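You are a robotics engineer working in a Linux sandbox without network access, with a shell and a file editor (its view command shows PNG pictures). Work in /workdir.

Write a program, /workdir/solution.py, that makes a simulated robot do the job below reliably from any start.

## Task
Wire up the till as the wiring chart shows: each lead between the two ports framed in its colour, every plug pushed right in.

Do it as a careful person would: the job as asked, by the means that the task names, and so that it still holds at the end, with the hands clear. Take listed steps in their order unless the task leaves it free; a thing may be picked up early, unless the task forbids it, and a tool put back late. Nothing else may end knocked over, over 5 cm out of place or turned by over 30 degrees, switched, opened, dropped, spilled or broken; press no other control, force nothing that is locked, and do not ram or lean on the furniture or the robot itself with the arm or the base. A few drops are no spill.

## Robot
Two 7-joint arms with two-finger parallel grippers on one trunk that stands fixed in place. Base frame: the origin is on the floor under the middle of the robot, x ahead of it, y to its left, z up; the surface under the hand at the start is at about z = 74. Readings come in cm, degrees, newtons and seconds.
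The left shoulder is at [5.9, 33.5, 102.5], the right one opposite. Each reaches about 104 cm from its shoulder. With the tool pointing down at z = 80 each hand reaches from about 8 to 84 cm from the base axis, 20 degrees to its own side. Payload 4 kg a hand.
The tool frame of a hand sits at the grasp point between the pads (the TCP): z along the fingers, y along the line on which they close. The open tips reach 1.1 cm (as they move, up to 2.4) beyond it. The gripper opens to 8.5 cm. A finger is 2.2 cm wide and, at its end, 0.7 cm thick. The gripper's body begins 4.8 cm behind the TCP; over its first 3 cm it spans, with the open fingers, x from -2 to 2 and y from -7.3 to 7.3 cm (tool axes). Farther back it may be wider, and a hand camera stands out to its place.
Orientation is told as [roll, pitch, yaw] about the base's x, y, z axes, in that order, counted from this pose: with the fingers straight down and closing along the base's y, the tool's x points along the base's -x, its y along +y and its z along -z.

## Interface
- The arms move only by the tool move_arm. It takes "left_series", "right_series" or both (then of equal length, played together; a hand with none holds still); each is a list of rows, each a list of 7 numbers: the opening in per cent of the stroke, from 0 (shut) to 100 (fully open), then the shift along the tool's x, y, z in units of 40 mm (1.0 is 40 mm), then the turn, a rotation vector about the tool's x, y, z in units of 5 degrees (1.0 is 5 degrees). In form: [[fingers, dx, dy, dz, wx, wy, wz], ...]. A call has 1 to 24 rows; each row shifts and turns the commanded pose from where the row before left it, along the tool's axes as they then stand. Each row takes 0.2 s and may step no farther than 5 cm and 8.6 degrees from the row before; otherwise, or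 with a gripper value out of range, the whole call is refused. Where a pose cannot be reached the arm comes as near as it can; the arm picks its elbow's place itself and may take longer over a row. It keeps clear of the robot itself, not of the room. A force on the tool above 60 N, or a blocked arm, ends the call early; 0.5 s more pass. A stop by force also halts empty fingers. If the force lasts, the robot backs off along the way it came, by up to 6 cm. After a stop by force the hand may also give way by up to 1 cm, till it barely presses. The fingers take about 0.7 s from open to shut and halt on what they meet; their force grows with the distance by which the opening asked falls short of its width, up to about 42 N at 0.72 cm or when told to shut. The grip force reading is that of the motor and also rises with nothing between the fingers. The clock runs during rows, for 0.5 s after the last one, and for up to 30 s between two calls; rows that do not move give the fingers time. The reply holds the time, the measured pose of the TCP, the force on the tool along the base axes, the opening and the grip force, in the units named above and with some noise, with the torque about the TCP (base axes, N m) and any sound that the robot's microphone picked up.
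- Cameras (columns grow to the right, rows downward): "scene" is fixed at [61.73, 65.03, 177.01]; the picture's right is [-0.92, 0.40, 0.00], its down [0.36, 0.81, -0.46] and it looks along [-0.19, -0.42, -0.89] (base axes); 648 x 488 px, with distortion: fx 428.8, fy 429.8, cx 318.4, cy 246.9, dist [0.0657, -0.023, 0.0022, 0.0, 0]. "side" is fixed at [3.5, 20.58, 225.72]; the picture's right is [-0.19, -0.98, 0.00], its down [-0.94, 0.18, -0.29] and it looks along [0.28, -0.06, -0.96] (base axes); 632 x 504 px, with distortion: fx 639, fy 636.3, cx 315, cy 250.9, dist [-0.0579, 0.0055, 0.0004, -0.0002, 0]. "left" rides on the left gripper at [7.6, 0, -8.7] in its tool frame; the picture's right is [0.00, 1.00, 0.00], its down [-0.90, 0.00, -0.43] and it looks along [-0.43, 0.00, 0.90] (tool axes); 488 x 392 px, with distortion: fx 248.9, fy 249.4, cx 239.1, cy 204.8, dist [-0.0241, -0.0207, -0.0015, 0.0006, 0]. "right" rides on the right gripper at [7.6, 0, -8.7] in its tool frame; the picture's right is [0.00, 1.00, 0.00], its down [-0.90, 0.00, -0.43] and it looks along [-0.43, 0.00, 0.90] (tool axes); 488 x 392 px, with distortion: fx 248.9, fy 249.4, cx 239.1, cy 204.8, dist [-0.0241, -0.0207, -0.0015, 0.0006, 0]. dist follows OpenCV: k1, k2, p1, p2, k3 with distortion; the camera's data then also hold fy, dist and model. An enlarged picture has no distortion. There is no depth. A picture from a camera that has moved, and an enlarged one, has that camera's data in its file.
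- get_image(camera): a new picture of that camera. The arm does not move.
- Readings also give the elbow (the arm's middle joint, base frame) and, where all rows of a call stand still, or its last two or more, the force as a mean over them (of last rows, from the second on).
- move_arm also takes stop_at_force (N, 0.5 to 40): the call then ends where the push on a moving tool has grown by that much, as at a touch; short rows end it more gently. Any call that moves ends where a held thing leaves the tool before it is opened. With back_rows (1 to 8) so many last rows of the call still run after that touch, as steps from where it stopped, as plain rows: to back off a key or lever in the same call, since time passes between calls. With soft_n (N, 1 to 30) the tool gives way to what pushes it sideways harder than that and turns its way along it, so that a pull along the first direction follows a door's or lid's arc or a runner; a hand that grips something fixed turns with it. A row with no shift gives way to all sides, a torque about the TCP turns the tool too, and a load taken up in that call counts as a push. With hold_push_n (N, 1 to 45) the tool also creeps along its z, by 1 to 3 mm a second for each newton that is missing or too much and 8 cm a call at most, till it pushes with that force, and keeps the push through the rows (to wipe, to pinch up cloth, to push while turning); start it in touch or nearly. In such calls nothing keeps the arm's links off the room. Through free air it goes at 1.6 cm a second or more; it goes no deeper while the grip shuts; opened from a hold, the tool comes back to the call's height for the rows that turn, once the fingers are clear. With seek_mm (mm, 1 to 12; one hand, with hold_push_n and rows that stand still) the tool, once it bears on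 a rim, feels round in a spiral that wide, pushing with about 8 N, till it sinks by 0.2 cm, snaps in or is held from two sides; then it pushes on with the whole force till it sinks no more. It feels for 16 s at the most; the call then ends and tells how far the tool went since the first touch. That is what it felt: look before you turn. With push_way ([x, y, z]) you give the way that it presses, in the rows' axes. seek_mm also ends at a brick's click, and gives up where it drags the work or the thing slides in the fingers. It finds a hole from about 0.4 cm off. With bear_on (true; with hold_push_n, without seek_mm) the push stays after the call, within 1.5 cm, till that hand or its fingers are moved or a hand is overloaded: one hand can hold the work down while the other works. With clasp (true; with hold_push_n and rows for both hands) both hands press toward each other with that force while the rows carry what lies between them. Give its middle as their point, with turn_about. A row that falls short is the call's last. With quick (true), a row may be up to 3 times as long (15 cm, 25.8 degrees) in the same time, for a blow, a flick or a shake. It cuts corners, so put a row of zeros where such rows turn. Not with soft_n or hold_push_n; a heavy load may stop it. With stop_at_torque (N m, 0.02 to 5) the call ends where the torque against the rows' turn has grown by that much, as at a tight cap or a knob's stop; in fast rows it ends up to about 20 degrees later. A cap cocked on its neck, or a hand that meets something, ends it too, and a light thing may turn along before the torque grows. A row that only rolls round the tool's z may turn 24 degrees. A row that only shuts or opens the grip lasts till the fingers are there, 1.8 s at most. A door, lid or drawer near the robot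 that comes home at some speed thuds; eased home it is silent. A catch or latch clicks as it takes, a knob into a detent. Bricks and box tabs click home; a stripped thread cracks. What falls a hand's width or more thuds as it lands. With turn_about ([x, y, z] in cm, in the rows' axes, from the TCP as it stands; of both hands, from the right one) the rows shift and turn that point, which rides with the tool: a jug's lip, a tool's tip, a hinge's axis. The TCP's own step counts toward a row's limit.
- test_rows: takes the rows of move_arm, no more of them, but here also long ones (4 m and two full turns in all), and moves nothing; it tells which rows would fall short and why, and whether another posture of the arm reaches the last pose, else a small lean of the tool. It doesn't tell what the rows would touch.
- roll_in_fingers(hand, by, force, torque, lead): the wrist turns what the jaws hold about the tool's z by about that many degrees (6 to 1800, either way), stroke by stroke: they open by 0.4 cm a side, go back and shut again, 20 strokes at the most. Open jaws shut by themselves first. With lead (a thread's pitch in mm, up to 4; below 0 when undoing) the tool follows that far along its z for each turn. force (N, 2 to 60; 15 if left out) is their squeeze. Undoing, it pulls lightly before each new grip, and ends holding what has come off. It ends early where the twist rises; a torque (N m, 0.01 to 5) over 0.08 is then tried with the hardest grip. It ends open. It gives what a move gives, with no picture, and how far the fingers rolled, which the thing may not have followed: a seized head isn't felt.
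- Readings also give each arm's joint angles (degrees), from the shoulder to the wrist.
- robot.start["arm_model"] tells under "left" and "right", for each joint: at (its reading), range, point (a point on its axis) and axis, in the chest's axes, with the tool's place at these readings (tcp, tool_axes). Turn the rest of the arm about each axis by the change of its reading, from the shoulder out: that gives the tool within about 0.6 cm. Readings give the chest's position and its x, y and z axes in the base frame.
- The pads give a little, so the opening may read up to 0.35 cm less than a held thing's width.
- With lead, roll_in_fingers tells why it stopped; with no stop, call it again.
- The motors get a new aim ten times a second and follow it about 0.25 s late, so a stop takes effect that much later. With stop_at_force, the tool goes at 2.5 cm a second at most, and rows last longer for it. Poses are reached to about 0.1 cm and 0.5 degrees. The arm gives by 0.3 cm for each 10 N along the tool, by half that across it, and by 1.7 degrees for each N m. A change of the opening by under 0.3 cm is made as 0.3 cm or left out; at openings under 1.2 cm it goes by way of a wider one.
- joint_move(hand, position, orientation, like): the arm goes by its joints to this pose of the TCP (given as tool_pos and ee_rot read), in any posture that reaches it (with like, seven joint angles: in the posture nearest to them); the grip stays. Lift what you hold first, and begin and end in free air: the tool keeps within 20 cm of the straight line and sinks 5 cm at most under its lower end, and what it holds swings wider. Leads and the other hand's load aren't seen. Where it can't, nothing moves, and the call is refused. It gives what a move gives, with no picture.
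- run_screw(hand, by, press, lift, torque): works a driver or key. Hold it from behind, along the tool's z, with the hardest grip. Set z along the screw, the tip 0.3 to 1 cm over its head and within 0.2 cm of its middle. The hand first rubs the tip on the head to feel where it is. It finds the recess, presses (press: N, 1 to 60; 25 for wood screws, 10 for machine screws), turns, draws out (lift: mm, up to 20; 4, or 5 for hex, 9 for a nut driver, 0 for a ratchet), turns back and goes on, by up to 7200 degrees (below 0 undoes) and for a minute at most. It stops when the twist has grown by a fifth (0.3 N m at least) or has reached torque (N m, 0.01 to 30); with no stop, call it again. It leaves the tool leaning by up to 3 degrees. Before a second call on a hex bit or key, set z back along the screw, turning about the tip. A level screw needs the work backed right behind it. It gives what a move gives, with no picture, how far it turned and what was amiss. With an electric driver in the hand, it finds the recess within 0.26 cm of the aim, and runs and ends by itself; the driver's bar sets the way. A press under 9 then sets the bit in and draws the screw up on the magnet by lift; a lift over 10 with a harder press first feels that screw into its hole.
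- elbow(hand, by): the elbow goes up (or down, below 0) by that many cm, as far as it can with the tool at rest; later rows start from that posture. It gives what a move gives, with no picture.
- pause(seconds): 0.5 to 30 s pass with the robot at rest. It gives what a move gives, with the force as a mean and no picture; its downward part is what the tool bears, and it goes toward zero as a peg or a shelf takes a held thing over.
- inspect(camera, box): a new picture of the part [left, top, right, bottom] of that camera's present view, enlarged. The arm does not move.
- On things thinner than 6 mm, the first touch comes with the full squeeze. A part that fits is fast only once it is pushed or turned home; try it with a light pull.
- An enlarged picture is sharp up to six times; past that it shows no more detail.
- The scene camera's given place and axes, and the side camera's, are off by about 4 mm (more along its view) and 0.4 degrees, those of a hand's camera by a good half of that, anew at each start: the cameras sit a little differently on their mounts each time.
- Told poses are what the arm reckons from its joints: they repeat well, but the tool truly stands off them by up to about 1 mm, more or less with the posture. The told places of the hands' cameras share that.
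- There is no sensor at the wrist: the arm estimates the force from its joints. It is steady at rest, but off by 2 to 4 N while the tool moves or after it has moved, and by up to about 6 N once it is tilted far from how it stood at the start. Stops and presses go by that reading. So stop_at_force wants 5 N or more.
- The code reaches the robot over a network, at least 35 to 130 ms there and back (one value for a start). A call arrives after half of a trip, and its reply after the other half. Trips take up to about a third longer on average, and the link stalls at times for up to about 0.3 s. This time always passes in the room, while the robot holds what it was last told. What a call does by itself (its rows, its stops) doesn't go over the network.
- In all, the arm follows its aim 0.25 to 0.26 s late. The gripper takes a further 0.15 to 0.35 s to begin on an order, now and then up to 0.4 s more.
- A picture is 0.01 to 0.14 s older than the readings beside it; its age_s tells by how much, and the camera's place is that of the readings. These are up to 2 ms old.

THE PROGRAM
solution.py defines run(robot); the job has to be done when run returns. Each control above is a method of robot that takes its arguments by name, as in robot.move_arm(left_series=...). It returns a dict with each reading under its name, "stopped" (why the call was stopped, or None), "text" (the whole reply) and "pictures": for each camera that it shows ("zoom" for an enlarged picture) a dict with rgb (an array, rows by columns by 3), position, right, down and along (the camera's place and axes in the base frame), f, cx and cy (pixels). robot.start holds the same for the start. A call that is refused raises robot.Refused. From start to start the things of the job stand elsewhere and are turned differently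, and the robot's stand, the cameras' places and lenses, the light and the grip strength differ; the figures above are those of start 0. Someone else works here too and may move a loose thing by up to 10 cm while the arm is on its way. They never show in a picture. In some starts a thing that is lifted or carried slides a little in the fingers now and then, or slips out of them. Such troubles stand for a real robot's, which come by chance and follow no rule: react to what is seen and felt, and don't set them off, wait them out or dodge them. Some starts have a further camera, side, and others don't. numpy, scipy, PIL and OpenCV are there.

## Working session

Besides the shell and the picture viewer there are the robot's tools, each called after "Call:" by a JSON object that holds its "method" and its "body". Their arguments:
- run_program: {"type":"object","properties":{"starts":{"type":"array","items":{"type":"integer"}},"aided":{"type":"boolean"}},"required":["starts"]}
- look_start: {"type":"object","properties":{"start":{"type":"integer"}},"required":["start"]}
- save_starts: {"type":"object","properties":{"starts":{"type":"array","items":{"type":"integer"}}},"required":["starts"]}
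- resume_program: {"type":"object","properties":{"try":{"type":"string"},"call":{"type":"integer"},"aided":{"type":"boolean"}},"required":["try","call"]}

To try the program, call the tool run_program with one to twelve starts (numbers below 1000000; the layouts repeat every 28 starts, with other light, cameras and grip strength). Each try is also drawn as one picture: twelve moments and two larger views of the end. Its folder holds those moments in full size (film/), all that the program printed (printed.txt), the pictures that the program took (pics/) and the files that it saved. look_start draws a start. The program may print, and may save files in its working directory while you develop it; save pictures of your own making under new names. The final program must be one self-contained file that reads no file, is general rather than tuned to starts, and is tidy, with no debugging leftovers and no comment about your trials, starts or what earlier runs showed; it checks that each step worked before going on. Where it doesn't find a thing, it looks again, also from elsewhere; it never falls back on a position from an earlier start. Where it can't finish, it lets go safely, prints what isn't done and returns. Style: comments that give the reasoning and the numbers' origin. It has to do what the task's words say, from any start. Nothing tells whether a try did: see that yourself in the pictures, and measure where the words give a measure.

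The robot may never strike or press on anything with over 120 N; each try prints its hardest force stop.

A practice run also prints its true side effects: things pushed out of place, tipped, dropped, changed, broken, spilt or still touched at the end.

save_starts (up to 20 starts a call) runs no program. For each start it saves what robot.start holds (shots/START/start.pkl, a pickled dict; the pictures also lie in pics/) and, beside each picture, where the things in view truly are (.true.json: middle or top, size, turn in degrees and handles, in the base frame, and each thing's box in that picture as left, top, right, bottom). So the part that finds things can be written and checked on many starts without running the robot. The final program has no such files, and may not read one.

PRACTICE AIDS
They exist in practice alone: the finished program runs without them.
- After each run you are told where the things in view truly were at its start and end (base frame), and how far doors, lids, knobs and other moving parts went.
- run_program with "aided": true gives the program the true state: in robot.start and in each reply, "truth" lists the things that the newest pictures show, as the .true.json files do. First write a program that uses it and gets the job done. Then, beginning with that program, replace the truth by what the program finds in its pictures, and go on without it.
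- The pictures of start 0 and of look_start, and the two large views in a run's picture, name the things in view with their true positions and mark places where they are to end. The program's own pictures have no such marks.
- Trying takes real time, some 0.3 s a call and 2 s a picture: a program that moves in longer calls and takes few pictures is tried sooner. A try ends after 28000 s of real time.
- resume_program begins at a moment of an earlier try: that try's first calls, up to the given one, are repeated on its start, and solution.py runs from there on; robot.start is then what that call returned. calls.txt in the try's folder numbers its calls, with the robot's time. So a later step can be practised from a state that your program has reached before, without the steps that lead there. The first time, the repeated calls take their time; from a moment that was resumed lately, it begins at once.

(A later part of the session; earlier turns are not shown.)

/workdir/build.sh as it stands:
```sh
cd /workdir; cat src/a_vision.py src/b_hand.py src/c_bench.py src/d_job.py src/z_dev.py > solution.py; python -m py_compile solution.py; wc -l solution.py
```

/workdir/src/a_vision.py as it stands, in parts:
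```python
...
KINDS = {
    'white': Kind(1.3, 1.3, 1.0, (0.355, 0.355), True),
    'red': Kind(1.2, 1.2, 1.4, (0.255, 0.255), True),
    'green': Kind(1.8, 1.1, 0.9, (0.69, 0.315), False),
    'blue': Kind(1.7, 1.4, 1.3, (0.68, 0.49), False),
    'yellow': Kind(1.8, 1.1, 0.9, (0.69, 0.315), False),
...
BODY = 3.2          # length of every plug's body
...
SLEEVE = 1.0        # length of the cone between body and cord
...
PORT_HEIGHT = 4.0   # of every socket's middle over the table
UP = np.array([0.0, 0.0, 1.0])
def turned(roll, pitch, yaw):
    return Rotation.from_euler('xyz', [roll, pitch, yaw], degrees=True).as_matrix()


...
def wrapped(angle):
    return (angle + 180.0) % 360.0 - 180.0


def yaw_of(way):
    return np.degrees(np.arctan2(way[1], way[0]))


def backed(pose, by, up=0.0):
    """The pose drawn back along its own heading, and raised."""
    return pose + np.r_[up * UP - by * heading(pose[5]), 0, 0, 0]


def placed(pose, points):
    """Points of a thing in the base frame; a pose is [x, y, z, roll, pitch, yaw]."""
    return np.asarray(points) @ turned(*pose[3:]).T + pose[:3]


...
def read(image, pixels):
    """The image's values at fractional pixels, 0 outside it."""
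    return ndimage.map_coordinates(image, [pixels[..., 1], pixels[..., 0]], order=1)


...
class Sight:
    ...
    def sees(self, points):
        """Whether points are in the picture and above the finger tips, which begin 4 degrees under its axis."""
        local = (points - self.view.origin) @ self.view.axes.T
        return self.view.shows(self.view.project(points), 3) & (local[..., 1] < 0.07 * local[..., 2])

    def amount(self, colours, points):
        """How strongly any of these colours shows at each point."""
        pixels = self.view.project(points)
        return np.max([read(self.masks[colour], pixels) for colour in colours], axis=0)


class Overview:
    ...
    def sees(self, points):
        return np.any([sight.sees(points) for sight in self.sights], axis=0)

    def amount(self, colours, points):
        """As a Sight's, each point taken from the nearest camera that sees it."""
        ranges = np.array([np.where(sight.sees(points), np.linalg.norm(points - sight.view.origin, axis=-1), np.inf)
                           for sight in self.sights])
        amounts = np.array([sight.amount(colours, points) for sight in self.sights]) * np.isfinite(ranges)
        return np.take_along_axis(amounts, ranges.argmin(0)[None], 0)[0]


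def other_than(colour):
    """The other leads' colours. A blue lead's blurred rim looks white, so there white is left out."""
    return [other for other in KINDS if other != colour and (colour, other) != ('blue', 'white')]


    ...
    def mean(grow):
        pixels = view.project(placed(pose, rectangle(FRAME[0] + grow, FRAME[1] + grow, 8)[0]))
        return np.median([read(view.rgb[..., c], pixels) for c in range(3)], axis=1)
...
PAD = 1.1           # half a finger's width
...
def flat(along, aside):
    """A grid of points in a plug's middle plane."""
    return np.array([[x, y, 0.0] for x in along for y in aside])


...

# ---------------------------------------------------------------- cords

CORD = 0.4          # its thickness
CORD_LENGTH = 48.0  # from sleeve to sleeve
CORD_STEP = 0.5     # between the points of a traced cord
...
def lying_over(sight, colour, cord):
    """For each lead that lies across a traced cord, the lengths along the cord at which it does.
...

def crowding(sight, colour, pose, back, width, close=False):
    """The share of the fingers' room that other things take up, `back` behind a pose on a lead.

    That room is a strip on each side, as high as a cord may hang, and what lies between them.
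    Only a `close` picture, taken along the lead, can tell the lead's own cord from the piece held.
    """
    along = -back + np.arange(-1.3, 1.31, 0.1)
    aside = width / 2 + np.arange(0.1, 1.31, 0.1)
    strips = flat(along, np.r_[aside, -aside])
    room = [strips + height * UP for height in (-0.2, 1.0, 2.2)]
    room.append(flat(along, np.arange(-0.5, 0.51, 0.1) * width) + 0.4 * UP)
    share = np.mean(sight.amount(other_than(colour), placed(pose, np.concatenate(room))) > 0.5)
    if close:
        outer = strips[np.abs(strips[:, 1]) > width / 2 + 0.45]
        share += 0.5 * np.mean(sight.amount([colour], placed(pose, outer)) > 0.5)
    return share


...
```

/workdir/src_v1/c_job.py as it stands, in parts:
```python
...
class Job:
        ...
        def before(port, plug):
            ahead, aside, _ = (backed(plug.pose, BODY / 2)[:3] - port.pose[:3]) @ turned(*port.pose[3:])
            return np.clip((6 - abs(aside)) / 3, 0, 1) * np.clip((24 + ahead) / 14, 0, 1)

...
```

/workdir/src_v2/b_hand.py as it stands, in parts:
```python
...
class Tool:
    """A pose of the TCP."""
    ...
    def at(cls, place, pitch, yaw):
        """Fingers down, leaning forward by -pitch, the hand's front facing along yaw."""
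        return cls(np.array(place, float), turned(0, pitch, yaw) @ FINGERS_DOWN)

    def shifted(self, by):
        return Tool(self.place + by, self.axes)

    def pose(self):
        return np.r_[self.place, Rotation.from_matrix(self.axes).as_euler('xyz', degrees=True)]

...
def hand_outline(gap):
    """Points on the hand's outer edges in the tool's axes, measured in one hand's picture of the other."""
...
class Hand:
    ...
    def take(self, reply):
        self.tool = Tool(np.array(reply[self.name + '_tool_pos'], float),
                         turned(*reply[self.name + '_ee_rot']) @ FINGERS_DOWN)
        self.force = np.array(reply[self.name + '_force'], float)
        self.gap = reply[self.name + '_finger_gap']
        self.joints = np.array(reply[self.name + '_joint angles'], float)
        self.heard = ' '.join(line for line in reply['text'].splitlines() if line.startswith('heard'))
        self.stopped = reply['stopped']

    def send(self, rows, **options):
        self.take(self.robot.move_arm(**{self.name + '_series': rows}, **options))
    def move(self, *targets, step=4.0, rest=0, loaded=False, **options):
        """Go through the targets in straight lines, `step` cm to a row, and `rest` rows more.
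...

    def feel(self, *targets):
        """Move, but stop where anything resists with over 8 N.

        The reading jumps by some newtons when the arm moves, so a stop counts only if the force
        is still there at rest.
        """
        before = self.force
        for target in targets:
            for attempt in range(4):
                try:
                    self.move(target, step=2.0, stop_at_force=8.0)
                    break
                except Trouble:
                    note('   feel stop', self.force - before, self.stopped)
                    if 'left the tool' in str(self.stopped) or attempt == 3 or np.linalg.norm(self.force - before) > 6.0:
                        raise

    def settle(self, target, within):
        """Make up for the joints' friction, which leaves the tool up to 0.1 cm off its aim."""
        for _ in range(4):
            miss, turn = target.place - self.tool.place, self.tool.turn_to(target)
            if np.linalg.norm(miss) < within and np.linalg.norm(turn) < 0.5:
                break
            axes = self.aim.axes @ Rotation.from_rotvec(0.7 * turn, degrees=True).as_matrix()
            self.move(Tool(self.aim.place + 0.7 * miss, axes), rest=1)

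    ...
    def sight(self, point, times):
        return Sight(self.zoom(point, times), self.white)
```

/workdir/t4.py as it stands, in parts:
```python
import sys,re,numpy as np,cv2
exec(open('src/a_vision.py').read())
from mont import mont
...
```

View /workdir/view/a.png

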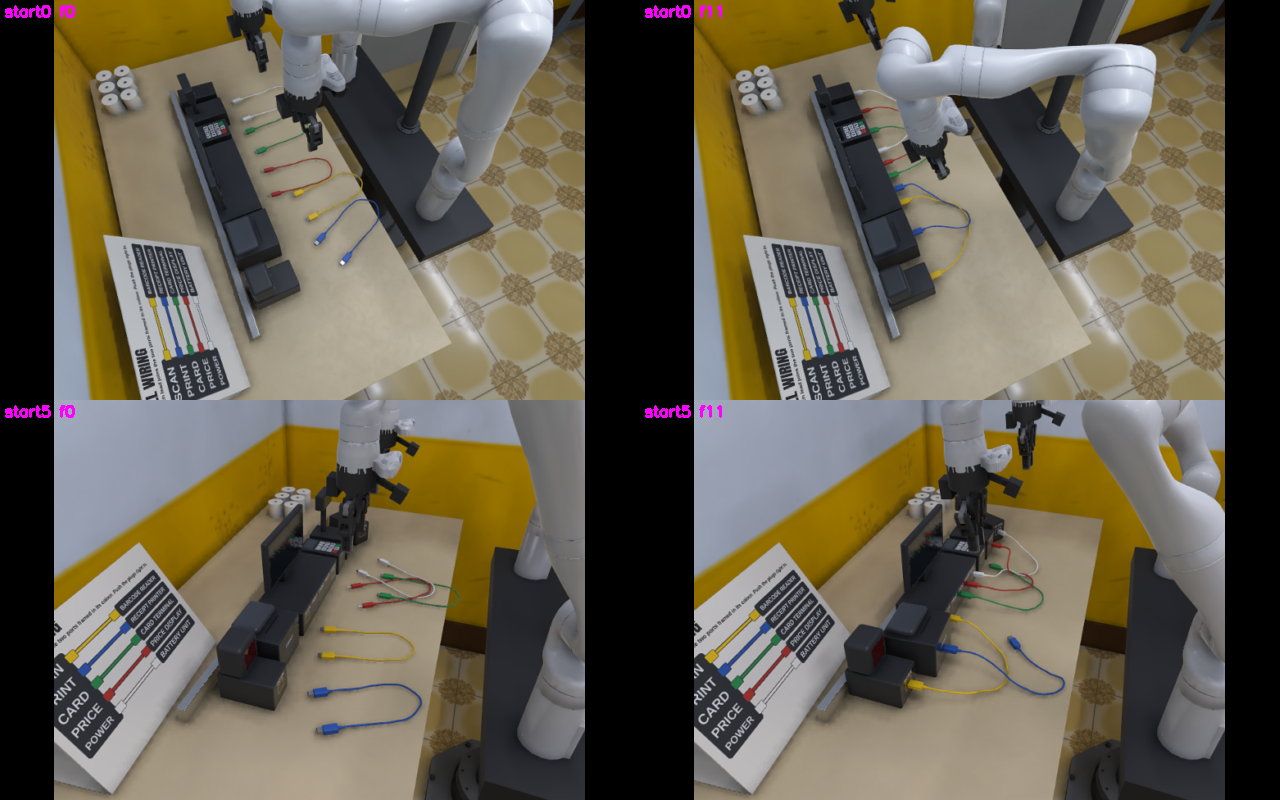

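```bash
cd /workdir && ls runs/019_start5 && cat runs/019_start5/printed.txt | cut -c1-200 | head -50; cat runs/019_start5/log.txt 2>/dev/null | cut -c1-200 | head -50; ls *.py; grep -h " push " runs/014_start0/log.txt | cut -c1-200
```

```text
calls.txt
film
film.png
pics
printed.txt
solution.py
([2.1, 0, 0], 0) [58.0, -25.3, 80.04] [-0.4, -10.9, -0.3] [-14.9, 0.4, 1.9] 1.21  []
([-0.8, 0, 0], 0) [57.98, -25.32, 80.02] [-0.2, -11.4, -0.3] [-1.2, 0.8, -4.7] 1.21  []
([0, 0, 0], 0) [57.97, -25.34, 80.22] [-0.6, -12.2, -0.2] [-0.6, -0.8, -0.9] 2.07  []
[([49.0, 1.3, 74.6], 90), ([59.5, -25.4, 77.8], 94)]
([np.float64(-1.4300000000000068), np.float64(0.00999999999999801), np.float64(-0.28000000000000114)], 9) [56.59, -25.33, 79.98] [-0.2, -2.9, -0.3] [0.7, -0.1, 0.6] 2.07  []
([0, 0, 0], 0) [56.59, -25.32, 79.96] [-0.1, -2.9, -0.2] [0.7, 0.2, 0.6] 1.21  []
[([49.0, 1.3, 74.6], 90), ([59.5, -25.3, 77.8], 94)]
([0.3, 0, 0], 0) [56.6, -25.32, 79.98] [-0.2, -2.7, -0.2] [-5.4, -0.2, 2.9] 1.21  []
([0.3, 0, 0], 0) [56.61, -25.3, 79.97] [-0.6, -2.5, -0.2] [-9.5, 0.5, 3.1] 1.21  []
([0.3, 0, 0], 0) [56.63, -25.32, 79.95] [-0.6, -2.1, -0.1] [-13.4, 0.2, 5.2] 1.21  []
([0.3, 0, 0], 0) [56.64, -25.29, 79.95] [-0.7, -1.6, 0.0] [-19.6, -0.2, 7.7] 1.21  []
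([0.3, 0, 0], 0) [56.65, -25.29, 79.95] [-0.7, -1.3, 0.0] [-23.2, -0.2, 7.6] 1.21  []
([0.3, 0, 0], 0) [56.73, -25.25, 79.95] [-0.7, -0.8, 0.1] [-28.9, 0.0, 9.8] 1.21  []
([0.3, 0, 0], 0) [57.04, -25.26, 79.86] [-0.7, -0.8, 0.1] [-30.6, 0.8, 8.9] 1.21  []
[([49.0, 1.3, 74.6], 90), ([59.6, -25.3, 77.8], 95)]
([0.3, 0, 0], 0) [57.27, -25.25, 79.79] [-0.7, -0.6, 0.0] [-31.8, 0.2, 6.7] 1.21  []
([0.3, 0, 0], 0) [57.57, -25.24, 79.7] [-0.7, -0.6, -0.1] [-31.5, 0.5, 6.6] 1.21  []
([0.3, 0, 0], 0) [57.68, -25.25, 79.69] [-0.7, -0.3, -0.2] [-35.0, 0.6, 8.0] 1.21  []
([0.3, 0, 0], 0) [57.76, -25.24, 79.67] [-0.8, 0.1, -0.1] [-34.9, 3.0, 10.0] 1.21  []
([0.3, 0, 0], 0) [57.79, -25.24, 79.67] [-0.9, 0.5, -0.1] [-35.2, 2.3, 10.2] 1.21  []
([0.3, 0, 0], 0) [57.84, -25.24, 79.7] [-1.1, 1.0, -0.1] [-35.9, 3.6, 9.5] 1.21  []
([0.3, 0, 0], 0) [57.87, -25.24, 79.7] [-1.1, 1.4, 0.0] [-36.4, 5.2, 9.3] 1.21  []
([0.3, 0, 0], 0) [57.9, -25.24, 79.67] [-1.3, 1.9, 0.1] [-37.1, 7.1, 8.2] 1.21  []
([0.3, 0, 0], 0) [57.93, -25.24, 79.67] [-1.3, 2.3, 0.1] [-39.3, 8.8, 9.2] 1.21  []
[([49.0, 1.3, 74.6], 90), ([59.6, -25.3, 77.8], 95)]
kin.py
lib0.py
lp.py
meas.py
meas2.py
meas3.py
mont.py
o1.py
o2.py
o3.py
o4.py
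o5.py
o6.py
o7.py
ortho.py
pk.py
r1.py
sh.py
solution.py
solution_v2a.py
t1.py
t2.py
t3.py
t4.py
undef.py
v1.py
[70] push -0.77/3 -0.58/5 -0.48/9 -0.36/12 -0.27/16 -0.01/15 heard: snap [-14.8   0.9   7.5] 1.79 
[110] push -0.74/2 -0.55/4 -0.44/6 -0.06/7 0.36/1 0.43/8 0.51/11 0.83/11 0.96/13 heard: snap [-13.5  -0.6   3.2] 1.28 
[146] push -0.69/2 -0.53/5 -0.40/8 -0.31/11 -0.29/14 0.14/13 heard: snap [-12.7  -2.1   2.5] 1.79 
[185] push -0.72/2 -0.58/5 -0.49/8 -0.38/9 -0.27/12 -0.18/17 -0.11/22 0.15/21 heard: snap [-21.4  -4.    6. ] 1.28 
[231] push -0.64/1 -0.30/1 -0.06/1 0.23/1 0.38/4 0.66/5 1.09/3 1.35/4 1.78/3 1.83/7 1.89/11 2.04/13 2.14/17 2.15/22 2.59/18 heard: snap [-18.2   2.5   5.5] 1.79 
[373] push -0.62/1 -0.22/0 0.04/0 0.32/0 0.49/3 0.59/7 0.75/10 1.02/12 1.26/14 heard: snap [-13.7   1.3   3.5] 1.79 
[412] push -1.10/3 -1.01/7 -0.67/8 -0.59/14 -0.48/15 -0.46/19 -0.02/18 heard: snap [-17.9   2.6   7.4] 1.66 
[451] push -1.08/3 -0.96/6 -0.65/8 -0.44/7 -0.12/8 0.05/11 0.15/15 0.45/14 heard: snap [-14.4   2.    6.9] 1.66 
[535] push -1.11/-1 -0.87/-0 -0.54/-1 -0.27/2 -0.11/5 0.20/5 0.35/6 0.90/1 1.21/2 1.54/1 1.69/4 1.79/9 1.89/13 2.15/13 2.38/15 heard: snap [-14.9   1.2   5.9] 1.22 
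[578] push -1.11/-0 -0.75/-0 -0.56/-0 -0.22/2 -0.07/3 0.22/3 0.36/6 0.53/9 0.87/8 heard: snap [-8.5 -3.3  2.9] 1.22 
```

```bash
cd /workdir; cat runs/019_start5/solution.py | head -80; cat runs/018_start5/printed.txt | cut -c1-160 | head -50
```

```text
import numpy as np
from scipy.spatial.transform import Rotation
def run(robot):
    r = robot.start
    def ax(r): return Rotation.from_euler('xyz', r['right_ee_rot'], degrees=True).as_matrix() @ np.diag([-1., 1, -1])
    R0 = ax(r); A = R0.copy(); way = np.array([1., 0, 0]); P = np.array(r['right_tool_pos'])
    def show(tag, r):
        print(tag, r['right_tool_pos'], r['right_ee_rot'], r['right_force'], r['right_finger_gap'], (r['stopped'] or '')[:50], [l for l in r['text'].splitlines() if l.startswith('heard')])
    def step(d, pitch=0, g=0, n=1):
        nonlocal r, A, P
        rows = []
        for _ in range(n):
            turn = Rotation.from_euler('y', pitch / n, degrees=True).as_matrix()
            w = Rotation.from_matrix(A.T @ turn @ A).as_rotvec(degrees=True)
            rows.append([g, *(np.array(d) / n @ A / 4), *(w / 5)])
            A = turn @ A
        P = P + d
        r = robot.move_arm(right_series=rows)
        show((d, pitch), r)
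        return r['stopped'] or 'snap' in r['text']
    def pic():
        q = robot.inspect(camera='right', box=[150, 170, 330, 315])
        print([(t['centre'], t['tilt']) for t in q.get('truth', []) if 'red plug' == t['name']])
    step([2.1, 0, 0], n=8); step([-0.8, 0, 0], n=2); step([0, 0, 0], g=24); pic()
    front = 61.6 - 0.55
    step(list(np.array([front - 3.2 - 1.1 - 0.25, -25.32, 77.9 + 2.46 - 0.5]) - P), pitch=9, g=24, n=4)
    step([0, 0, 0], g=0); pic()
    for i in range(16):
        if step([0.3, 0, 0]): break
        if i == 6: pic()
    pic()
(1.5, 0) [57.62, -25.32, 80.0] [-0.3, -11.3, -0.3] [-9.6, 0.4, 1.2] [0.09, -0.23, -0.04]  []
(0.3, 0) [57.74, -25.32, 80.0] [-0.4, -11.1, -0.3] [-14.4, 0.2, 3.0] [-0.04, -0.19, -0.06]  []
(0.3, 0) [58.0, -25.27, 79.99] [-0.4, -10.9, -0.3] [-14.5, 0.3, 3.4] [-0.04, -0.06, -0.09]  []
(0.3, 0) [58.03, -25.27, 80.01] [-0.5, -10.7, -0.2] [-18.6, 0.7, 4.9] [-0.12, -0.06, -0.08]  []
(0, 2) [58.15, -25.29, 80.14] [-0.8, -8.9, -0.1] [-17.5, 0.7, 3.4] [-0.22, -0.08, -0.11]  []
(0, 2) [58.25, -25.31, 80.29] [-0.4, -6.7, 0.0] [-18.2, -1.3, 3.8] [0.12, -0.15, -0.1]  []
(0, 2) [58.32, -25.31, 80.43] [-0.4, -4.7, 0.0] [-16.3, 0.9, 1.1] [-0.07, 0.03, -0.11]  []
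(0.3, 0) [58.35, -25.31, 80.45] [-0.5, -4.4, 0.0] [-22.5, 0.7, 4.4] [-0.09, 0.07, -0.12]  []
(0, -3) [58.28, -25.31, 80.21] [-0.4, -7.7, 0.0] [-20.8, 0.2, 6.5] [0.08, 0.14, -0.08]  []
(0, -3) [58.2, -25.31, 80.09] [-0.4, -10.3, -0.1] [-20.8, 0.5, 7.8] [0.15, 0.29, -0.11]  []
(0, -3) [58.15, -25.31, 80.03] [-0.8, -13.2, 0.0] [-19.8, -0.1, 10.6] [0.02, 0.45, -0.06]  []
(0, 3) [58.24, -25.29, 80.18] [-0.6, -10.9, 0.1] [-20.7, 1.4, 7.7] [0.04, 0.03, -0.03]  []
(0, 3) [58.38, -25.33, 80.37] [-0.6, -7.8, 0.2] [-22.0, 0.8, 7.3] [-0.05, -0.19, -0.06]  []
(0, 3) [58.53, -25.3, 80.45] [-0.6, -4.7, -0.2] [-21.6, -2.1, 5.4] [0.25, -0.1, 0.02]  []
(0.3, 0) [58.54, -25.3, 80.45] [-0.6, -4.5, -0.2] [-25.8, -2.0, 7.0] [0.25, -0.04, -0.07]  []
(0.3, 0) [58.57, -25.3, 80.44] [-0.7, -4.0, -0.1] [-30.8, -0.7, 9.1] [-0.01, 0.14, -0.14]  []
(0.3, 0) [59.02, -25.3, 80.3] [-0.7, -4.1, -0.1] [-27.7, 0.0, 6.9] [-0.1, -0.04, -0.05]  ['heard: snap']
```

```bash
cd /workdir && python - <<'EOF'
import re
p='src/a_vision.py'; s=open(p).read()
i=s.index('def crowding(')
s=s[:i]+'''def turning(cord):
    """By how much a traced cord turns to the left in all."""
    run = np.diff(cord, axis=0)
    return np.degrees(np.diff(np.unwrap(np.arctan2(run[:, 1], run[:, 0]))).sum())


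# ---------------------------------------------------------------- room for the fingers

CROWDED = 0.015  # a cord right across the fingers' room takes up 0.15 of it


def finger_room(back, width):
    """Points in the room that open fingers need, `back` behind a pose on a lead of this width.

    That is a strip on each side, as high as a cord may hang, and what lies between the strips.
    """
    along = -back + np.arange(-1.3, 1.31, 0.1)
    aside = width / 2 + np.arange(0.1, 1.31, 0.1)
    strips = [flat(along, np.r_[aside, -aside]) + height * UP for height in (-0.2, 1.0, 2.2)]
    return np.concatenate(strips + [flat(along, np.arange(-0.5, 0.51, 0.1) * width) + 0.4 * UP])


def wedge_room(back, aside):
    """Points in the room that shut fingers need to come down to the top of a plug, or beside it."""
    column = flat(-back + np.arange(-1.2, 1.21, 0.1), aside + np.arange(-0.9, 0.91, 0.1))
    return np.concatenate([column + height * UP for height in (0.9, 1.8, 2.7)])


def crowding(sight, colours, pose, room):
    """The share of a room that leads of these colours take up."""
    return np.mean(sight.amount(colours, placed(pose, room)) > 0.5) if colours else 0.0


def close_crowding(sight, colour, pose, room, width):
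    """The same for all leads. Seen from close behind, a lead's own colour well to its side is a loop of its cord."""
    outer = room[np.abs(room[:, 1]) > width / 2 + 0.45]
    own = crowding(sight, [colour], pose, outer) * len(outer) / len(room) if len(outer) else 0.0
    return crowding(sight, other_than(colour), pose, room) + own


def covered(sight, colour, pose, back):
    """The share of a held plug's top, between the pads, that another lead hides."""
    kind = KINDS[colour]
    along = np.arange(max(-back - 1.0, 0.3 - BODY), 1.0 - back, 0.1)
    points = placed(pose, flat(along, np.linspace(-0.35, 0.35, 9) * kind.width) + kind.height / 2 * UP)
    # Sheen can pass for white, so a white cord counts only where the plug's own colour is gone.
    coloured = sight.amount([other for other in other_than(colour) if other != 'white'], points) > 0.5
    white = (sight.amount(['white'], points) > 0.4) & (sight.amount([colour], points) < 0.25)
    return np.mean(coloured | white)
'''
s=s.replace('''# ---------------------------------------------------------------- cords
''','''def front_edge(sight, colour, pose):
    """How far ahead of this pose a plug's top really ends.

    It is where the colour first fades, going forward; the frame beyond has the same colour.
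    """
    kind, along = KINDS[colour], np.arange(-1.8, 2.0, 0.04)
    lanes = flat(along, (-0.3 * kind.width, 0.3 * kind.width)) + kind.height / 2 * UP
    profile = sight.amount([colour], placed(pose, lanes)).reshape(-1, 2).mean(1)
    faded = along[profile < 0.6 * np.median(profile[:15])]
    return faded[0] if len(faded) else 0.0


# ---------------------------------------------------------------- cords
''')
open(p,'w').write(s)

p='src/b_hand.py'; s=open(p).read()
i=s.index('    def feel('); j=s.index('    def settle(')
s=s[:i]+'''    def feel(self, *targets):
        """Move, but stop where something resists.

        The reading jumps by up to 4 N as the arm moves, so a stop at 6 N counts only if the
        next one follows within 3 cm.
        """
        for target in targets:
            stops = []
            while True:
                try:
                    self.move(target, step=2.0, stop_at_force=6.0)
                    break
                except Trouble:
                    if self.slipped or not self.stopped or any(
                            np.linalg.norm(self.tool.place - stop) < 3.0 for stop in stops):
                        raise
                    stops.append(self.tool.place)

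    def ease(self):
        """Take the load off the arm."""
        with suppress(Trouble):
            self.move(self.tool, step=0.5, rest=1, loaded=True)

'''+s[j:]
s=s.replace('''        self.stopped = reply['stopped']
''','''        self.stopped = reply['stopped']
        self.slipped = 'left the tool' in str(self.stopped)
''')
s=s.replace('''    def pose(self):
''','''    def at_height(self, z):
        return self.shifted((z - self.place[2]) * UP)

    def pose(self):
''')
s=s.replace('''        self.joints = np.array(reply[self.name + '_joint angles'], float)
''','')
open(p,'w').write(s)
EOF
cat > src/c_bench.py <<'EOF'


# ---------------------------------------------------------------- the bench

# Leaning forward, the hand's body and camera keep clear of the devices while the fingers
# still cover most of a plug's side.
PITCH = -12.0
TIP_REACH = 2.46  # of the finger tips beyond the TCP when nearly shut, felt on the table
GRIP_AT = 2.3     # from a plug's front to the middle of the pads
GRIPS = (GRIP_AT, 2.0, 2.6, 1.7)  # and the other places on its body that will do
SPARE = 0.8       # by which the fingers open wider than what they take
TABLE_DEPTH = 34  # before the devices' faces; the edge is some 3 cm farther


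@dataclass(eq=False)
class Port:
    colour: str
    pose: np.ndarray
    first: np.ndarray         # its pose when it was first seen
    seated: bool = False      # a plug has been pushed at it and not been missed since
    lost: bool = False        # it wasn't where it was last seen
    drag_first: bool = False  # its plug couldn't be taken as it lay
    tries: int = 0


@dataclass(eq=False)
class Plug:
    colour: str
    pose: np.ndarray
    score: float
    cord: np.ndarray = None
    under: dict = None    # the leads that lie over its cord, as lying_over() tells them
    hidden: bool = False  # only its cord was seen


def grip_pose(plug, kind, pitch=PITCH, back=GRIP_AT):
    """The tool's pose for holding a level plug, the tips' lowest corner 0.12 cm short of its underside."""
    lean = np.radians(pitch)
    rise = TIP_REACH * np.cos(lean) + PAD * abs(np.sin(lean)) + 0.12 - kind.height / 2
    return Tool.at(backed(plug, back - rise * np.tan(lean), rise)[:3], pitch, plug[5])


def carried(pose, before, after):
    """Where a thing gets to that rides with the tool."""
    turn = after.axes @ before.axes.T
    angles = Rotation.from_matrix(turn @ turned(*pose[3:])).as_euler('xyz', degrees=True)
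    return np.r_[after.place + turn @ (pose[:3] - before.place), angles]


def level(pose, z):
    """The pose without its roll and pitch, at this height."""
    return np.r_[pose[:2], z, 0, 0, pose[5]]


@dataclass
class Hold:
    """A plug in the fingers: its pose, and the tool's at the same moment."""
    colour: str
    plug: np.ndarray
    tool: Tool

    def plug_at(self, tool):
        return carried(self.plug, self.tool, tool)

    def tool_for(self, plug):
        turn = turned(*plug[3:]) @ turned(*self.plug[3:]).T
        return Tool(plug[:3] + turn @ (self.tool.place - self.plug[:3]), turn @ self.tool.axes)


class Bench:
    """What is known of the devices and leads, and the choices that follow from it."""

    def __init__(self, face):
        self.face, self.middle = face, 0.0  # x of the row of ports, and y of its middle
        self.ports = []
        self.plugs = []       # the loose ones
        self.overview = None  # the pictures in which they were found
        self.dice = np.random.default_rng(0)

    def mate(self, port):
        return next((other for other in self.ports if other.colour == port.colour and other is not port), port)

    def face_at(self, y):
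        """The x of the nearest device's face."""
        places = np.array([port.pose[:2] for port in self.ports])
        return places[np.abs(np.asarray(y)[..., None] - places[:, 1]).argmin(-1), 0]

    def port_moved(self, port, pose):
        """Note a port's new pose. The till's ports are 5.5 cm apart and move together; others are over 9 apart."""
        device = [port]
        for member in device:
            device += [other for other in self.ports
                       if other not in device and np.linalg.norm(other.first[:2] - member.first[:2]) < 6.2]
        old = port.pose
        for member in device:
            member.pose = np.r_[placed(pose, (member.pose[:3] - old[:3]) @ turned(*old[3:])), pose[3:]]
            member.lost = False

    def has_room(self, tool, gap):
        """Whether the hand can come down to this pose past the devices and the seated plugs.

        Each port stands for a block as wide and high as the printer, which is the largest device;
        the two screens rise to 25 cm, set back from the faces.
        """
        points = tool.place + hand_outline(gap) @ tool.axes.T
        for port in self.ports:
            ahead, aside, up = ((points - port.pose[:3]) @ turned(*port.pose[3:])).T
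            top = np.where(ahead > 2.0, 25.0, 12.0) - PORT_HEIGHT
            if np.any((ahead > -0.6) & (np.abs(aside) < 6.5) & (up < top)):
                return False
            if port.seated and np.any((ahead > -BODY - SLEEVE - 2.0) & (np.abs(aside) < 1.4) & (up < 1.3)):
                return False
        return True

    def missing(self, port):
        """Whether the overview shows no plug where one is taken to be seated."""
        kind = KINDS[port.colour]
        body = placed(port.pose, flat((-1.0, -1.8, -2.6), (-0.25 * kind.width, 0, 0.25 * kind.width)))
        return (port.seated and self.overview.sees(body).all()
                and self.overview.amount([port.colour], body).mean() < 0.45)

    # ------------------------------------------------------------ which plug next

    def other_end(self, plug, port):
        """The pose of the lead's other plug, as far as it is known."""
        loose = [other.pose for other in self.plugs if other.colour == plug.colour and other is not plug]
        return loose[0] if loose else self.mate(port).pose

    def hooks(self, plug, port):
        """The leads in whose bow a plug is caught, each with how far along the cord it lies on top.

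        Lifted out of such a bow, the plug would wind the two leads round each other. Leads wired
        side by side have slack enough for that. With 8 cm or more between their ports they would
        pull each other tight, and haul the devices along.
        """
        own, hooks = (port.pose[1], self.mate(port).pose[1]), {}
        for colour, lengths in plug.under.items():
            ports = [other for other in self.ports if other.colour == colour]
            span = [other.pose[1] for other in ports]
            ends = [other.pose[1] for other in ports if other.seated]
            ends += [other.pose[1] for other in self.plugs if other.colour == colour]
            if (ends and span and max(min(span) - max(own), min(own) - max(span)) > 8.0
                    and min(ends) - 4 < plug.pose[1] < max(ends) + 4 and lengths.min() < 28):
                hooks[colour] = lengths[lengths < 28].max()
        return hooks

    def grips(self, plug):
        """The leans and places on the body at which the hand has room to take a plug."""
        kind = KINDS[plug.colour]
        rivals = [placed(other.pose, flat(np.linspace(-BODY, 0.5, 8), (0,))) for other in self.plugs if other is not plug]

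        def lands_free(back):
            """The middle of an open finger is 1 cm out from the plug's side, and its bevel nudges a neighbour 0.2 cm."""
            fingers = placed(plug.pose, flat((-back - 0.9, -back, 0.9 - back), (-kind.width / 2 - 1, kind.width / 2 + 1)))
            return all(np.linalg.norm(fingers[:, None] - rival, axis=2).min() > 1.2 for rival in rivals)

        return [(pitch, back) for pitch in (PITCH, -4.0, -20.0) for back in GRIPS
                if lands_free(back) and self.has_room(grip_pose(plug.pose, kind, pitch, back), kind.width + SPARE)]

    def awkward(self, plug, port):
        """Whether a plug has to be dragged by its cord before it can be taken to its port."""
        return bool(plug.hidden or port.drag_first or not self.grips(plug) or self.hooks(plug, port))

    def pairs(self):
        """Each loose plug with its port, so that no lead gets a loop.

        A wired lead's cord turns clockwise from its right plug, so the loose plug from which it
        does that goes to the right port. Where little of the cord shows, the plugs' places decide.
        """
        for colour in KINDS:
            plugs = sorted((plug for plug in self.plugs if plug.colour == colour),
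                           key=lambda plug: plug.pose[1] + 0.1 * turning(plug.cord))
            ports = [port for port in self.ports if port.colour == colour and not port.seated]
            if len(plugs) == 1 and turning(plugs[0].cord) > 0:
                ports.reverse()
            yield from zip(plugs, ports)

    def cost(self, plug, port):
        """How much trouble it is likely to make to seat this plug next."""
        kind, end, mate = KINDS[plug.colour], self.other_end(plug, port), self.mate(port)
        # Carried past the lead's other plug, it would lay a loop that rolls that plug on its side.
        loop = (port.pose[1] - end[1]) * np.sign(port.pose[1] - mate.pose[1]) < 4.0
        # Loose leads that are in the way will be gone once they are wired, so they go first.
        loose = [colour for colour in other_than(plug.colour) if any(other.colour == colour for other in self.plugs)]
        caught = any(colour in loose for colour in self.hooks(plug, port))
        crowded = min(crowding(self.overview, loose, plug.pose, finger_room(back, kind.width)) for back in GRIPS) > CROWDED
        under = sum(colour in loose for colour in plug.under)
        # The cord will run out from both plugs in a bow, and bury the plugs that lie under that.
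        span = np.linalg.norm(port.pose[:2] - end[:2])
        bulge = 4 + 0.58 * np.sqrt(max(CORD_LENGTH ** 2 - span ** 2, 0))
        knots = [backed(pose, by)[:2] for pose, by in ((port.pose, 4), (port.pose, bulge), (end, bulge), (end, 4))]
        t = np.linspace(0, 0.75, 30)[:, None]
        bow = np.r_[[port.pose[:2]], np.c_[(1 - t) ** 3, 3 * t * (1 - t) ** 2, 3 * t * t * (1 - t), t ** 3] @ knots]
        buried = sum(np.clip(2.5 - 0.5 * np.linalg.norm(bow - backed(other.pose, 2)[:2], axis=1).min(), 0, 1)
                     for other in self.plugs if other.colour != plug.colour)
        # A lead that goes far sweeps others along unless they are seated by then.
        way = abs(plug.pose[1] + end[1] - port.pose[1] - mate.pose[1]) / 2
        return (20 * loop + 12 * caught + 4 * (crowded or plug.hidden) + 2 * buried + 1.5 * under + 0.1 * way
                + 0.5 * self.awkward(plug, port) - mate.seated + 2 * max(port.tries - 2, 0))

    # ------------------------------------------------------------ where to put an awkward plug

    def clearance(self, plug):
        """A function of points that tells how far they lie from the other leads."""
        x, y = np.mgrid[self.face - TABLE_DEPTH - 6:self.face + 4:0.2, self.middle - 60:self.middle + 64:0.2]
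        points = np.stack([x, y, 0 * x + plug.pose[2]], -1)
        taken = (self.overview.amount(other_than(plug.colour), points) > 0.5) | ~self.overview.sees(points)
        # Specks shorter than 1 cm of cord are sheen or grain.
        blobs = ndimage.label(taken, np.ones((3, 3)))[0]
        field = 0.2 * ndimage.distance_transform_edt(~taken | (np.bincount(blobs.ravel())[blobs] < 10))
        return lambda places: read(field, (places[..., 1::-1] - [y[0, 0], x[0, 0]]) / 0.2)

    def unhandy(self, plug, port, spot, clearance):
        """How badly a plug would lie at this pose."""
        room = clearance(placed(spot, flat(np.linspace(-BODY - 1.5, 1, 5), (0,)))).min()
        beside = (spot[1] - self.other_end(plug, port)[1]) * np.sign(port.pose[1] - self.mate(port).pose[1])
        off, yaw = self.face_at(spot[1]) - spot[0], abs(wrapped(spot[5]))
        # The hand needs 7 cm before a face, and reaches best beyond x = 38 and within 50 degrees of ahead.
        cramped = max(7 - off, 0) + 0.4 * max(38 - spot[0], 0) + 0.05 * max(yaw - 50, 0)
        # What has failed before is not to be done again in just the same way.
        chance = 0.4 * max(port.tries - 2, 0) * self.dice.random()
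        return (1.5 * max(3.5 - room, 0) + 0.4 * np.clip(6 - beside, 0, 10) + cramped + chance
                + 0.05 * abs(spot[1] - port.pose[1]) + 0.005 * yaw)

    def spots(self, plug, port):
        """Poses in which to lay a held plug down, the best first."""
        clearance, end = self.clearance(plug), self.other_end(plug, port)
        spots = [np.array([self.face_at(y) - off, y, plug.pose[2], 0, 0, yaw]) for off in np.arange(8, 25, 2)
                 for y in port.pose[1] + np.arange(-24, 25, 2) for yaw in (0, -25, 25)]
        # The cord takes some 14 cm to turn round behind its plugs.
        spots = [spot for spot in spots if np.linalg.norm(spot[:2] - end[:2]) < CORD_LENGTH - 14]
        return sorted(spots, key=lambda spot: self.unhandy(plug, port, spot, clearance))

    def best_drag(self, plug, port, index, pinch, turns, clearance):
        """The cost and the goal of the best straight drag from one point of a cord, at one of these turns.

        The plug follows along its cord, and then along the way that the fingers went.
        """
        mate, hooked = self.mate(port), max(self.hooks(plug, port).values(), default=None)
        slack = ((len(plug.cord) if plug.hidden else CORD_LENGTH / CORD_STEP) - index) * CORD_STEP
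        best = np.inf, None
        for turn, far in product(turns, range(5, 27, 2)):
            goal = backed(pinch + [0, 0, 0, 0, 0, turn], far)
            # The rest of the cord leaves the fingers and its plug straight, for 4 cm or so.
            taut = np.linalg.norm(backed(goal, 4)[:2] - backed(self.other_end(plug, port), 8)[:2]) + 9 - slack
            if not self.face - TABLE_DEPTH < goal[0] < self.face - 6 or (taut > 0 and mate.seated):
                continue
            trail = np.r_[[plug.pose[:2]], plug.cord[:index + 1, :2], [goal[:2]]]
            lengths = np.r_[0, np.cumsum(np.linalg.norm(np.diff(trail, axis=0), axis=1))]
            front, rear = np.transpose([np.interp([far, far + BODY + 2], lengths, column) for column in trail.T])
            spot = np.r_[front, plug.pose[2], 0, 0, yaw_of(front - rear)]
            raked = np.sum(clearance(np.linspace(pinch[:2], goal[:2], far)) < 1.2)
            caught = 0 if hooked is None else np.clip(hooked + BODY + SLEEVE + 3 - far, 0, 16)
            cost = (self.unhandy(plug, port, spot, clearance) + 0.6 * raked + 0.7 * caught + 0.2 * max(taut, 0)
                    + 0.4 * max(34 - goal[0], 0) + 0.04 * far + 0.01 * abs(turn))
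            if cost < best[0]:
                best = cost, goal
        return best

    def drags(self, plug, port):
        """Ways to draw a plug out by its cord, the best first: the pose at which to pinch, and its goal."""
        clearance, drags = self.clearance(plug), []
        hooked = max(self.hooks(plug, port).values(), default=-np.inf)
        for index in range(4, min(len(plug.cord) - 3, int(34 / CORD_STEP)), 3):
            run = plug.cord[index - 3] - plug.cord[index + 3]
            pinch = np.r_[plug.cord[index], 0, 0, yaw_of(run)]
            if pinch[0] < self.face - TABLE_DEPTH:
                continue
            crowd = max(crowding(self.overview, other_than(plug.colour), pinch, finger_room(back, CORD))
                        for back in (-0.5, 0.5))
            bend = 6 * CORD_STEP - np.linalg.norm(run[:2])
            # The nearer to the plug, the better it follows; but a hook has to be on the plug's side of the fingers.
            length = index * CORD_STEP
            place = 60 * crowd + 5 * bend + 0.08 * length + 10 * (length < hooked + 2)
            for turns in ((-70, -55, -40), (-25, -12, 0, 12, 25), (40, 55, 70)):
                cost, goal = self.best_drag(plug, port, index, pinch, turns, clearance)
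                if goal is not None:
                    drags.append((place + cost, pinch, goal))
        return [drag[1:] for drag in sorted(drags, key=lambda drag: drag[0])]
EOF
```

```text
(no output)
```

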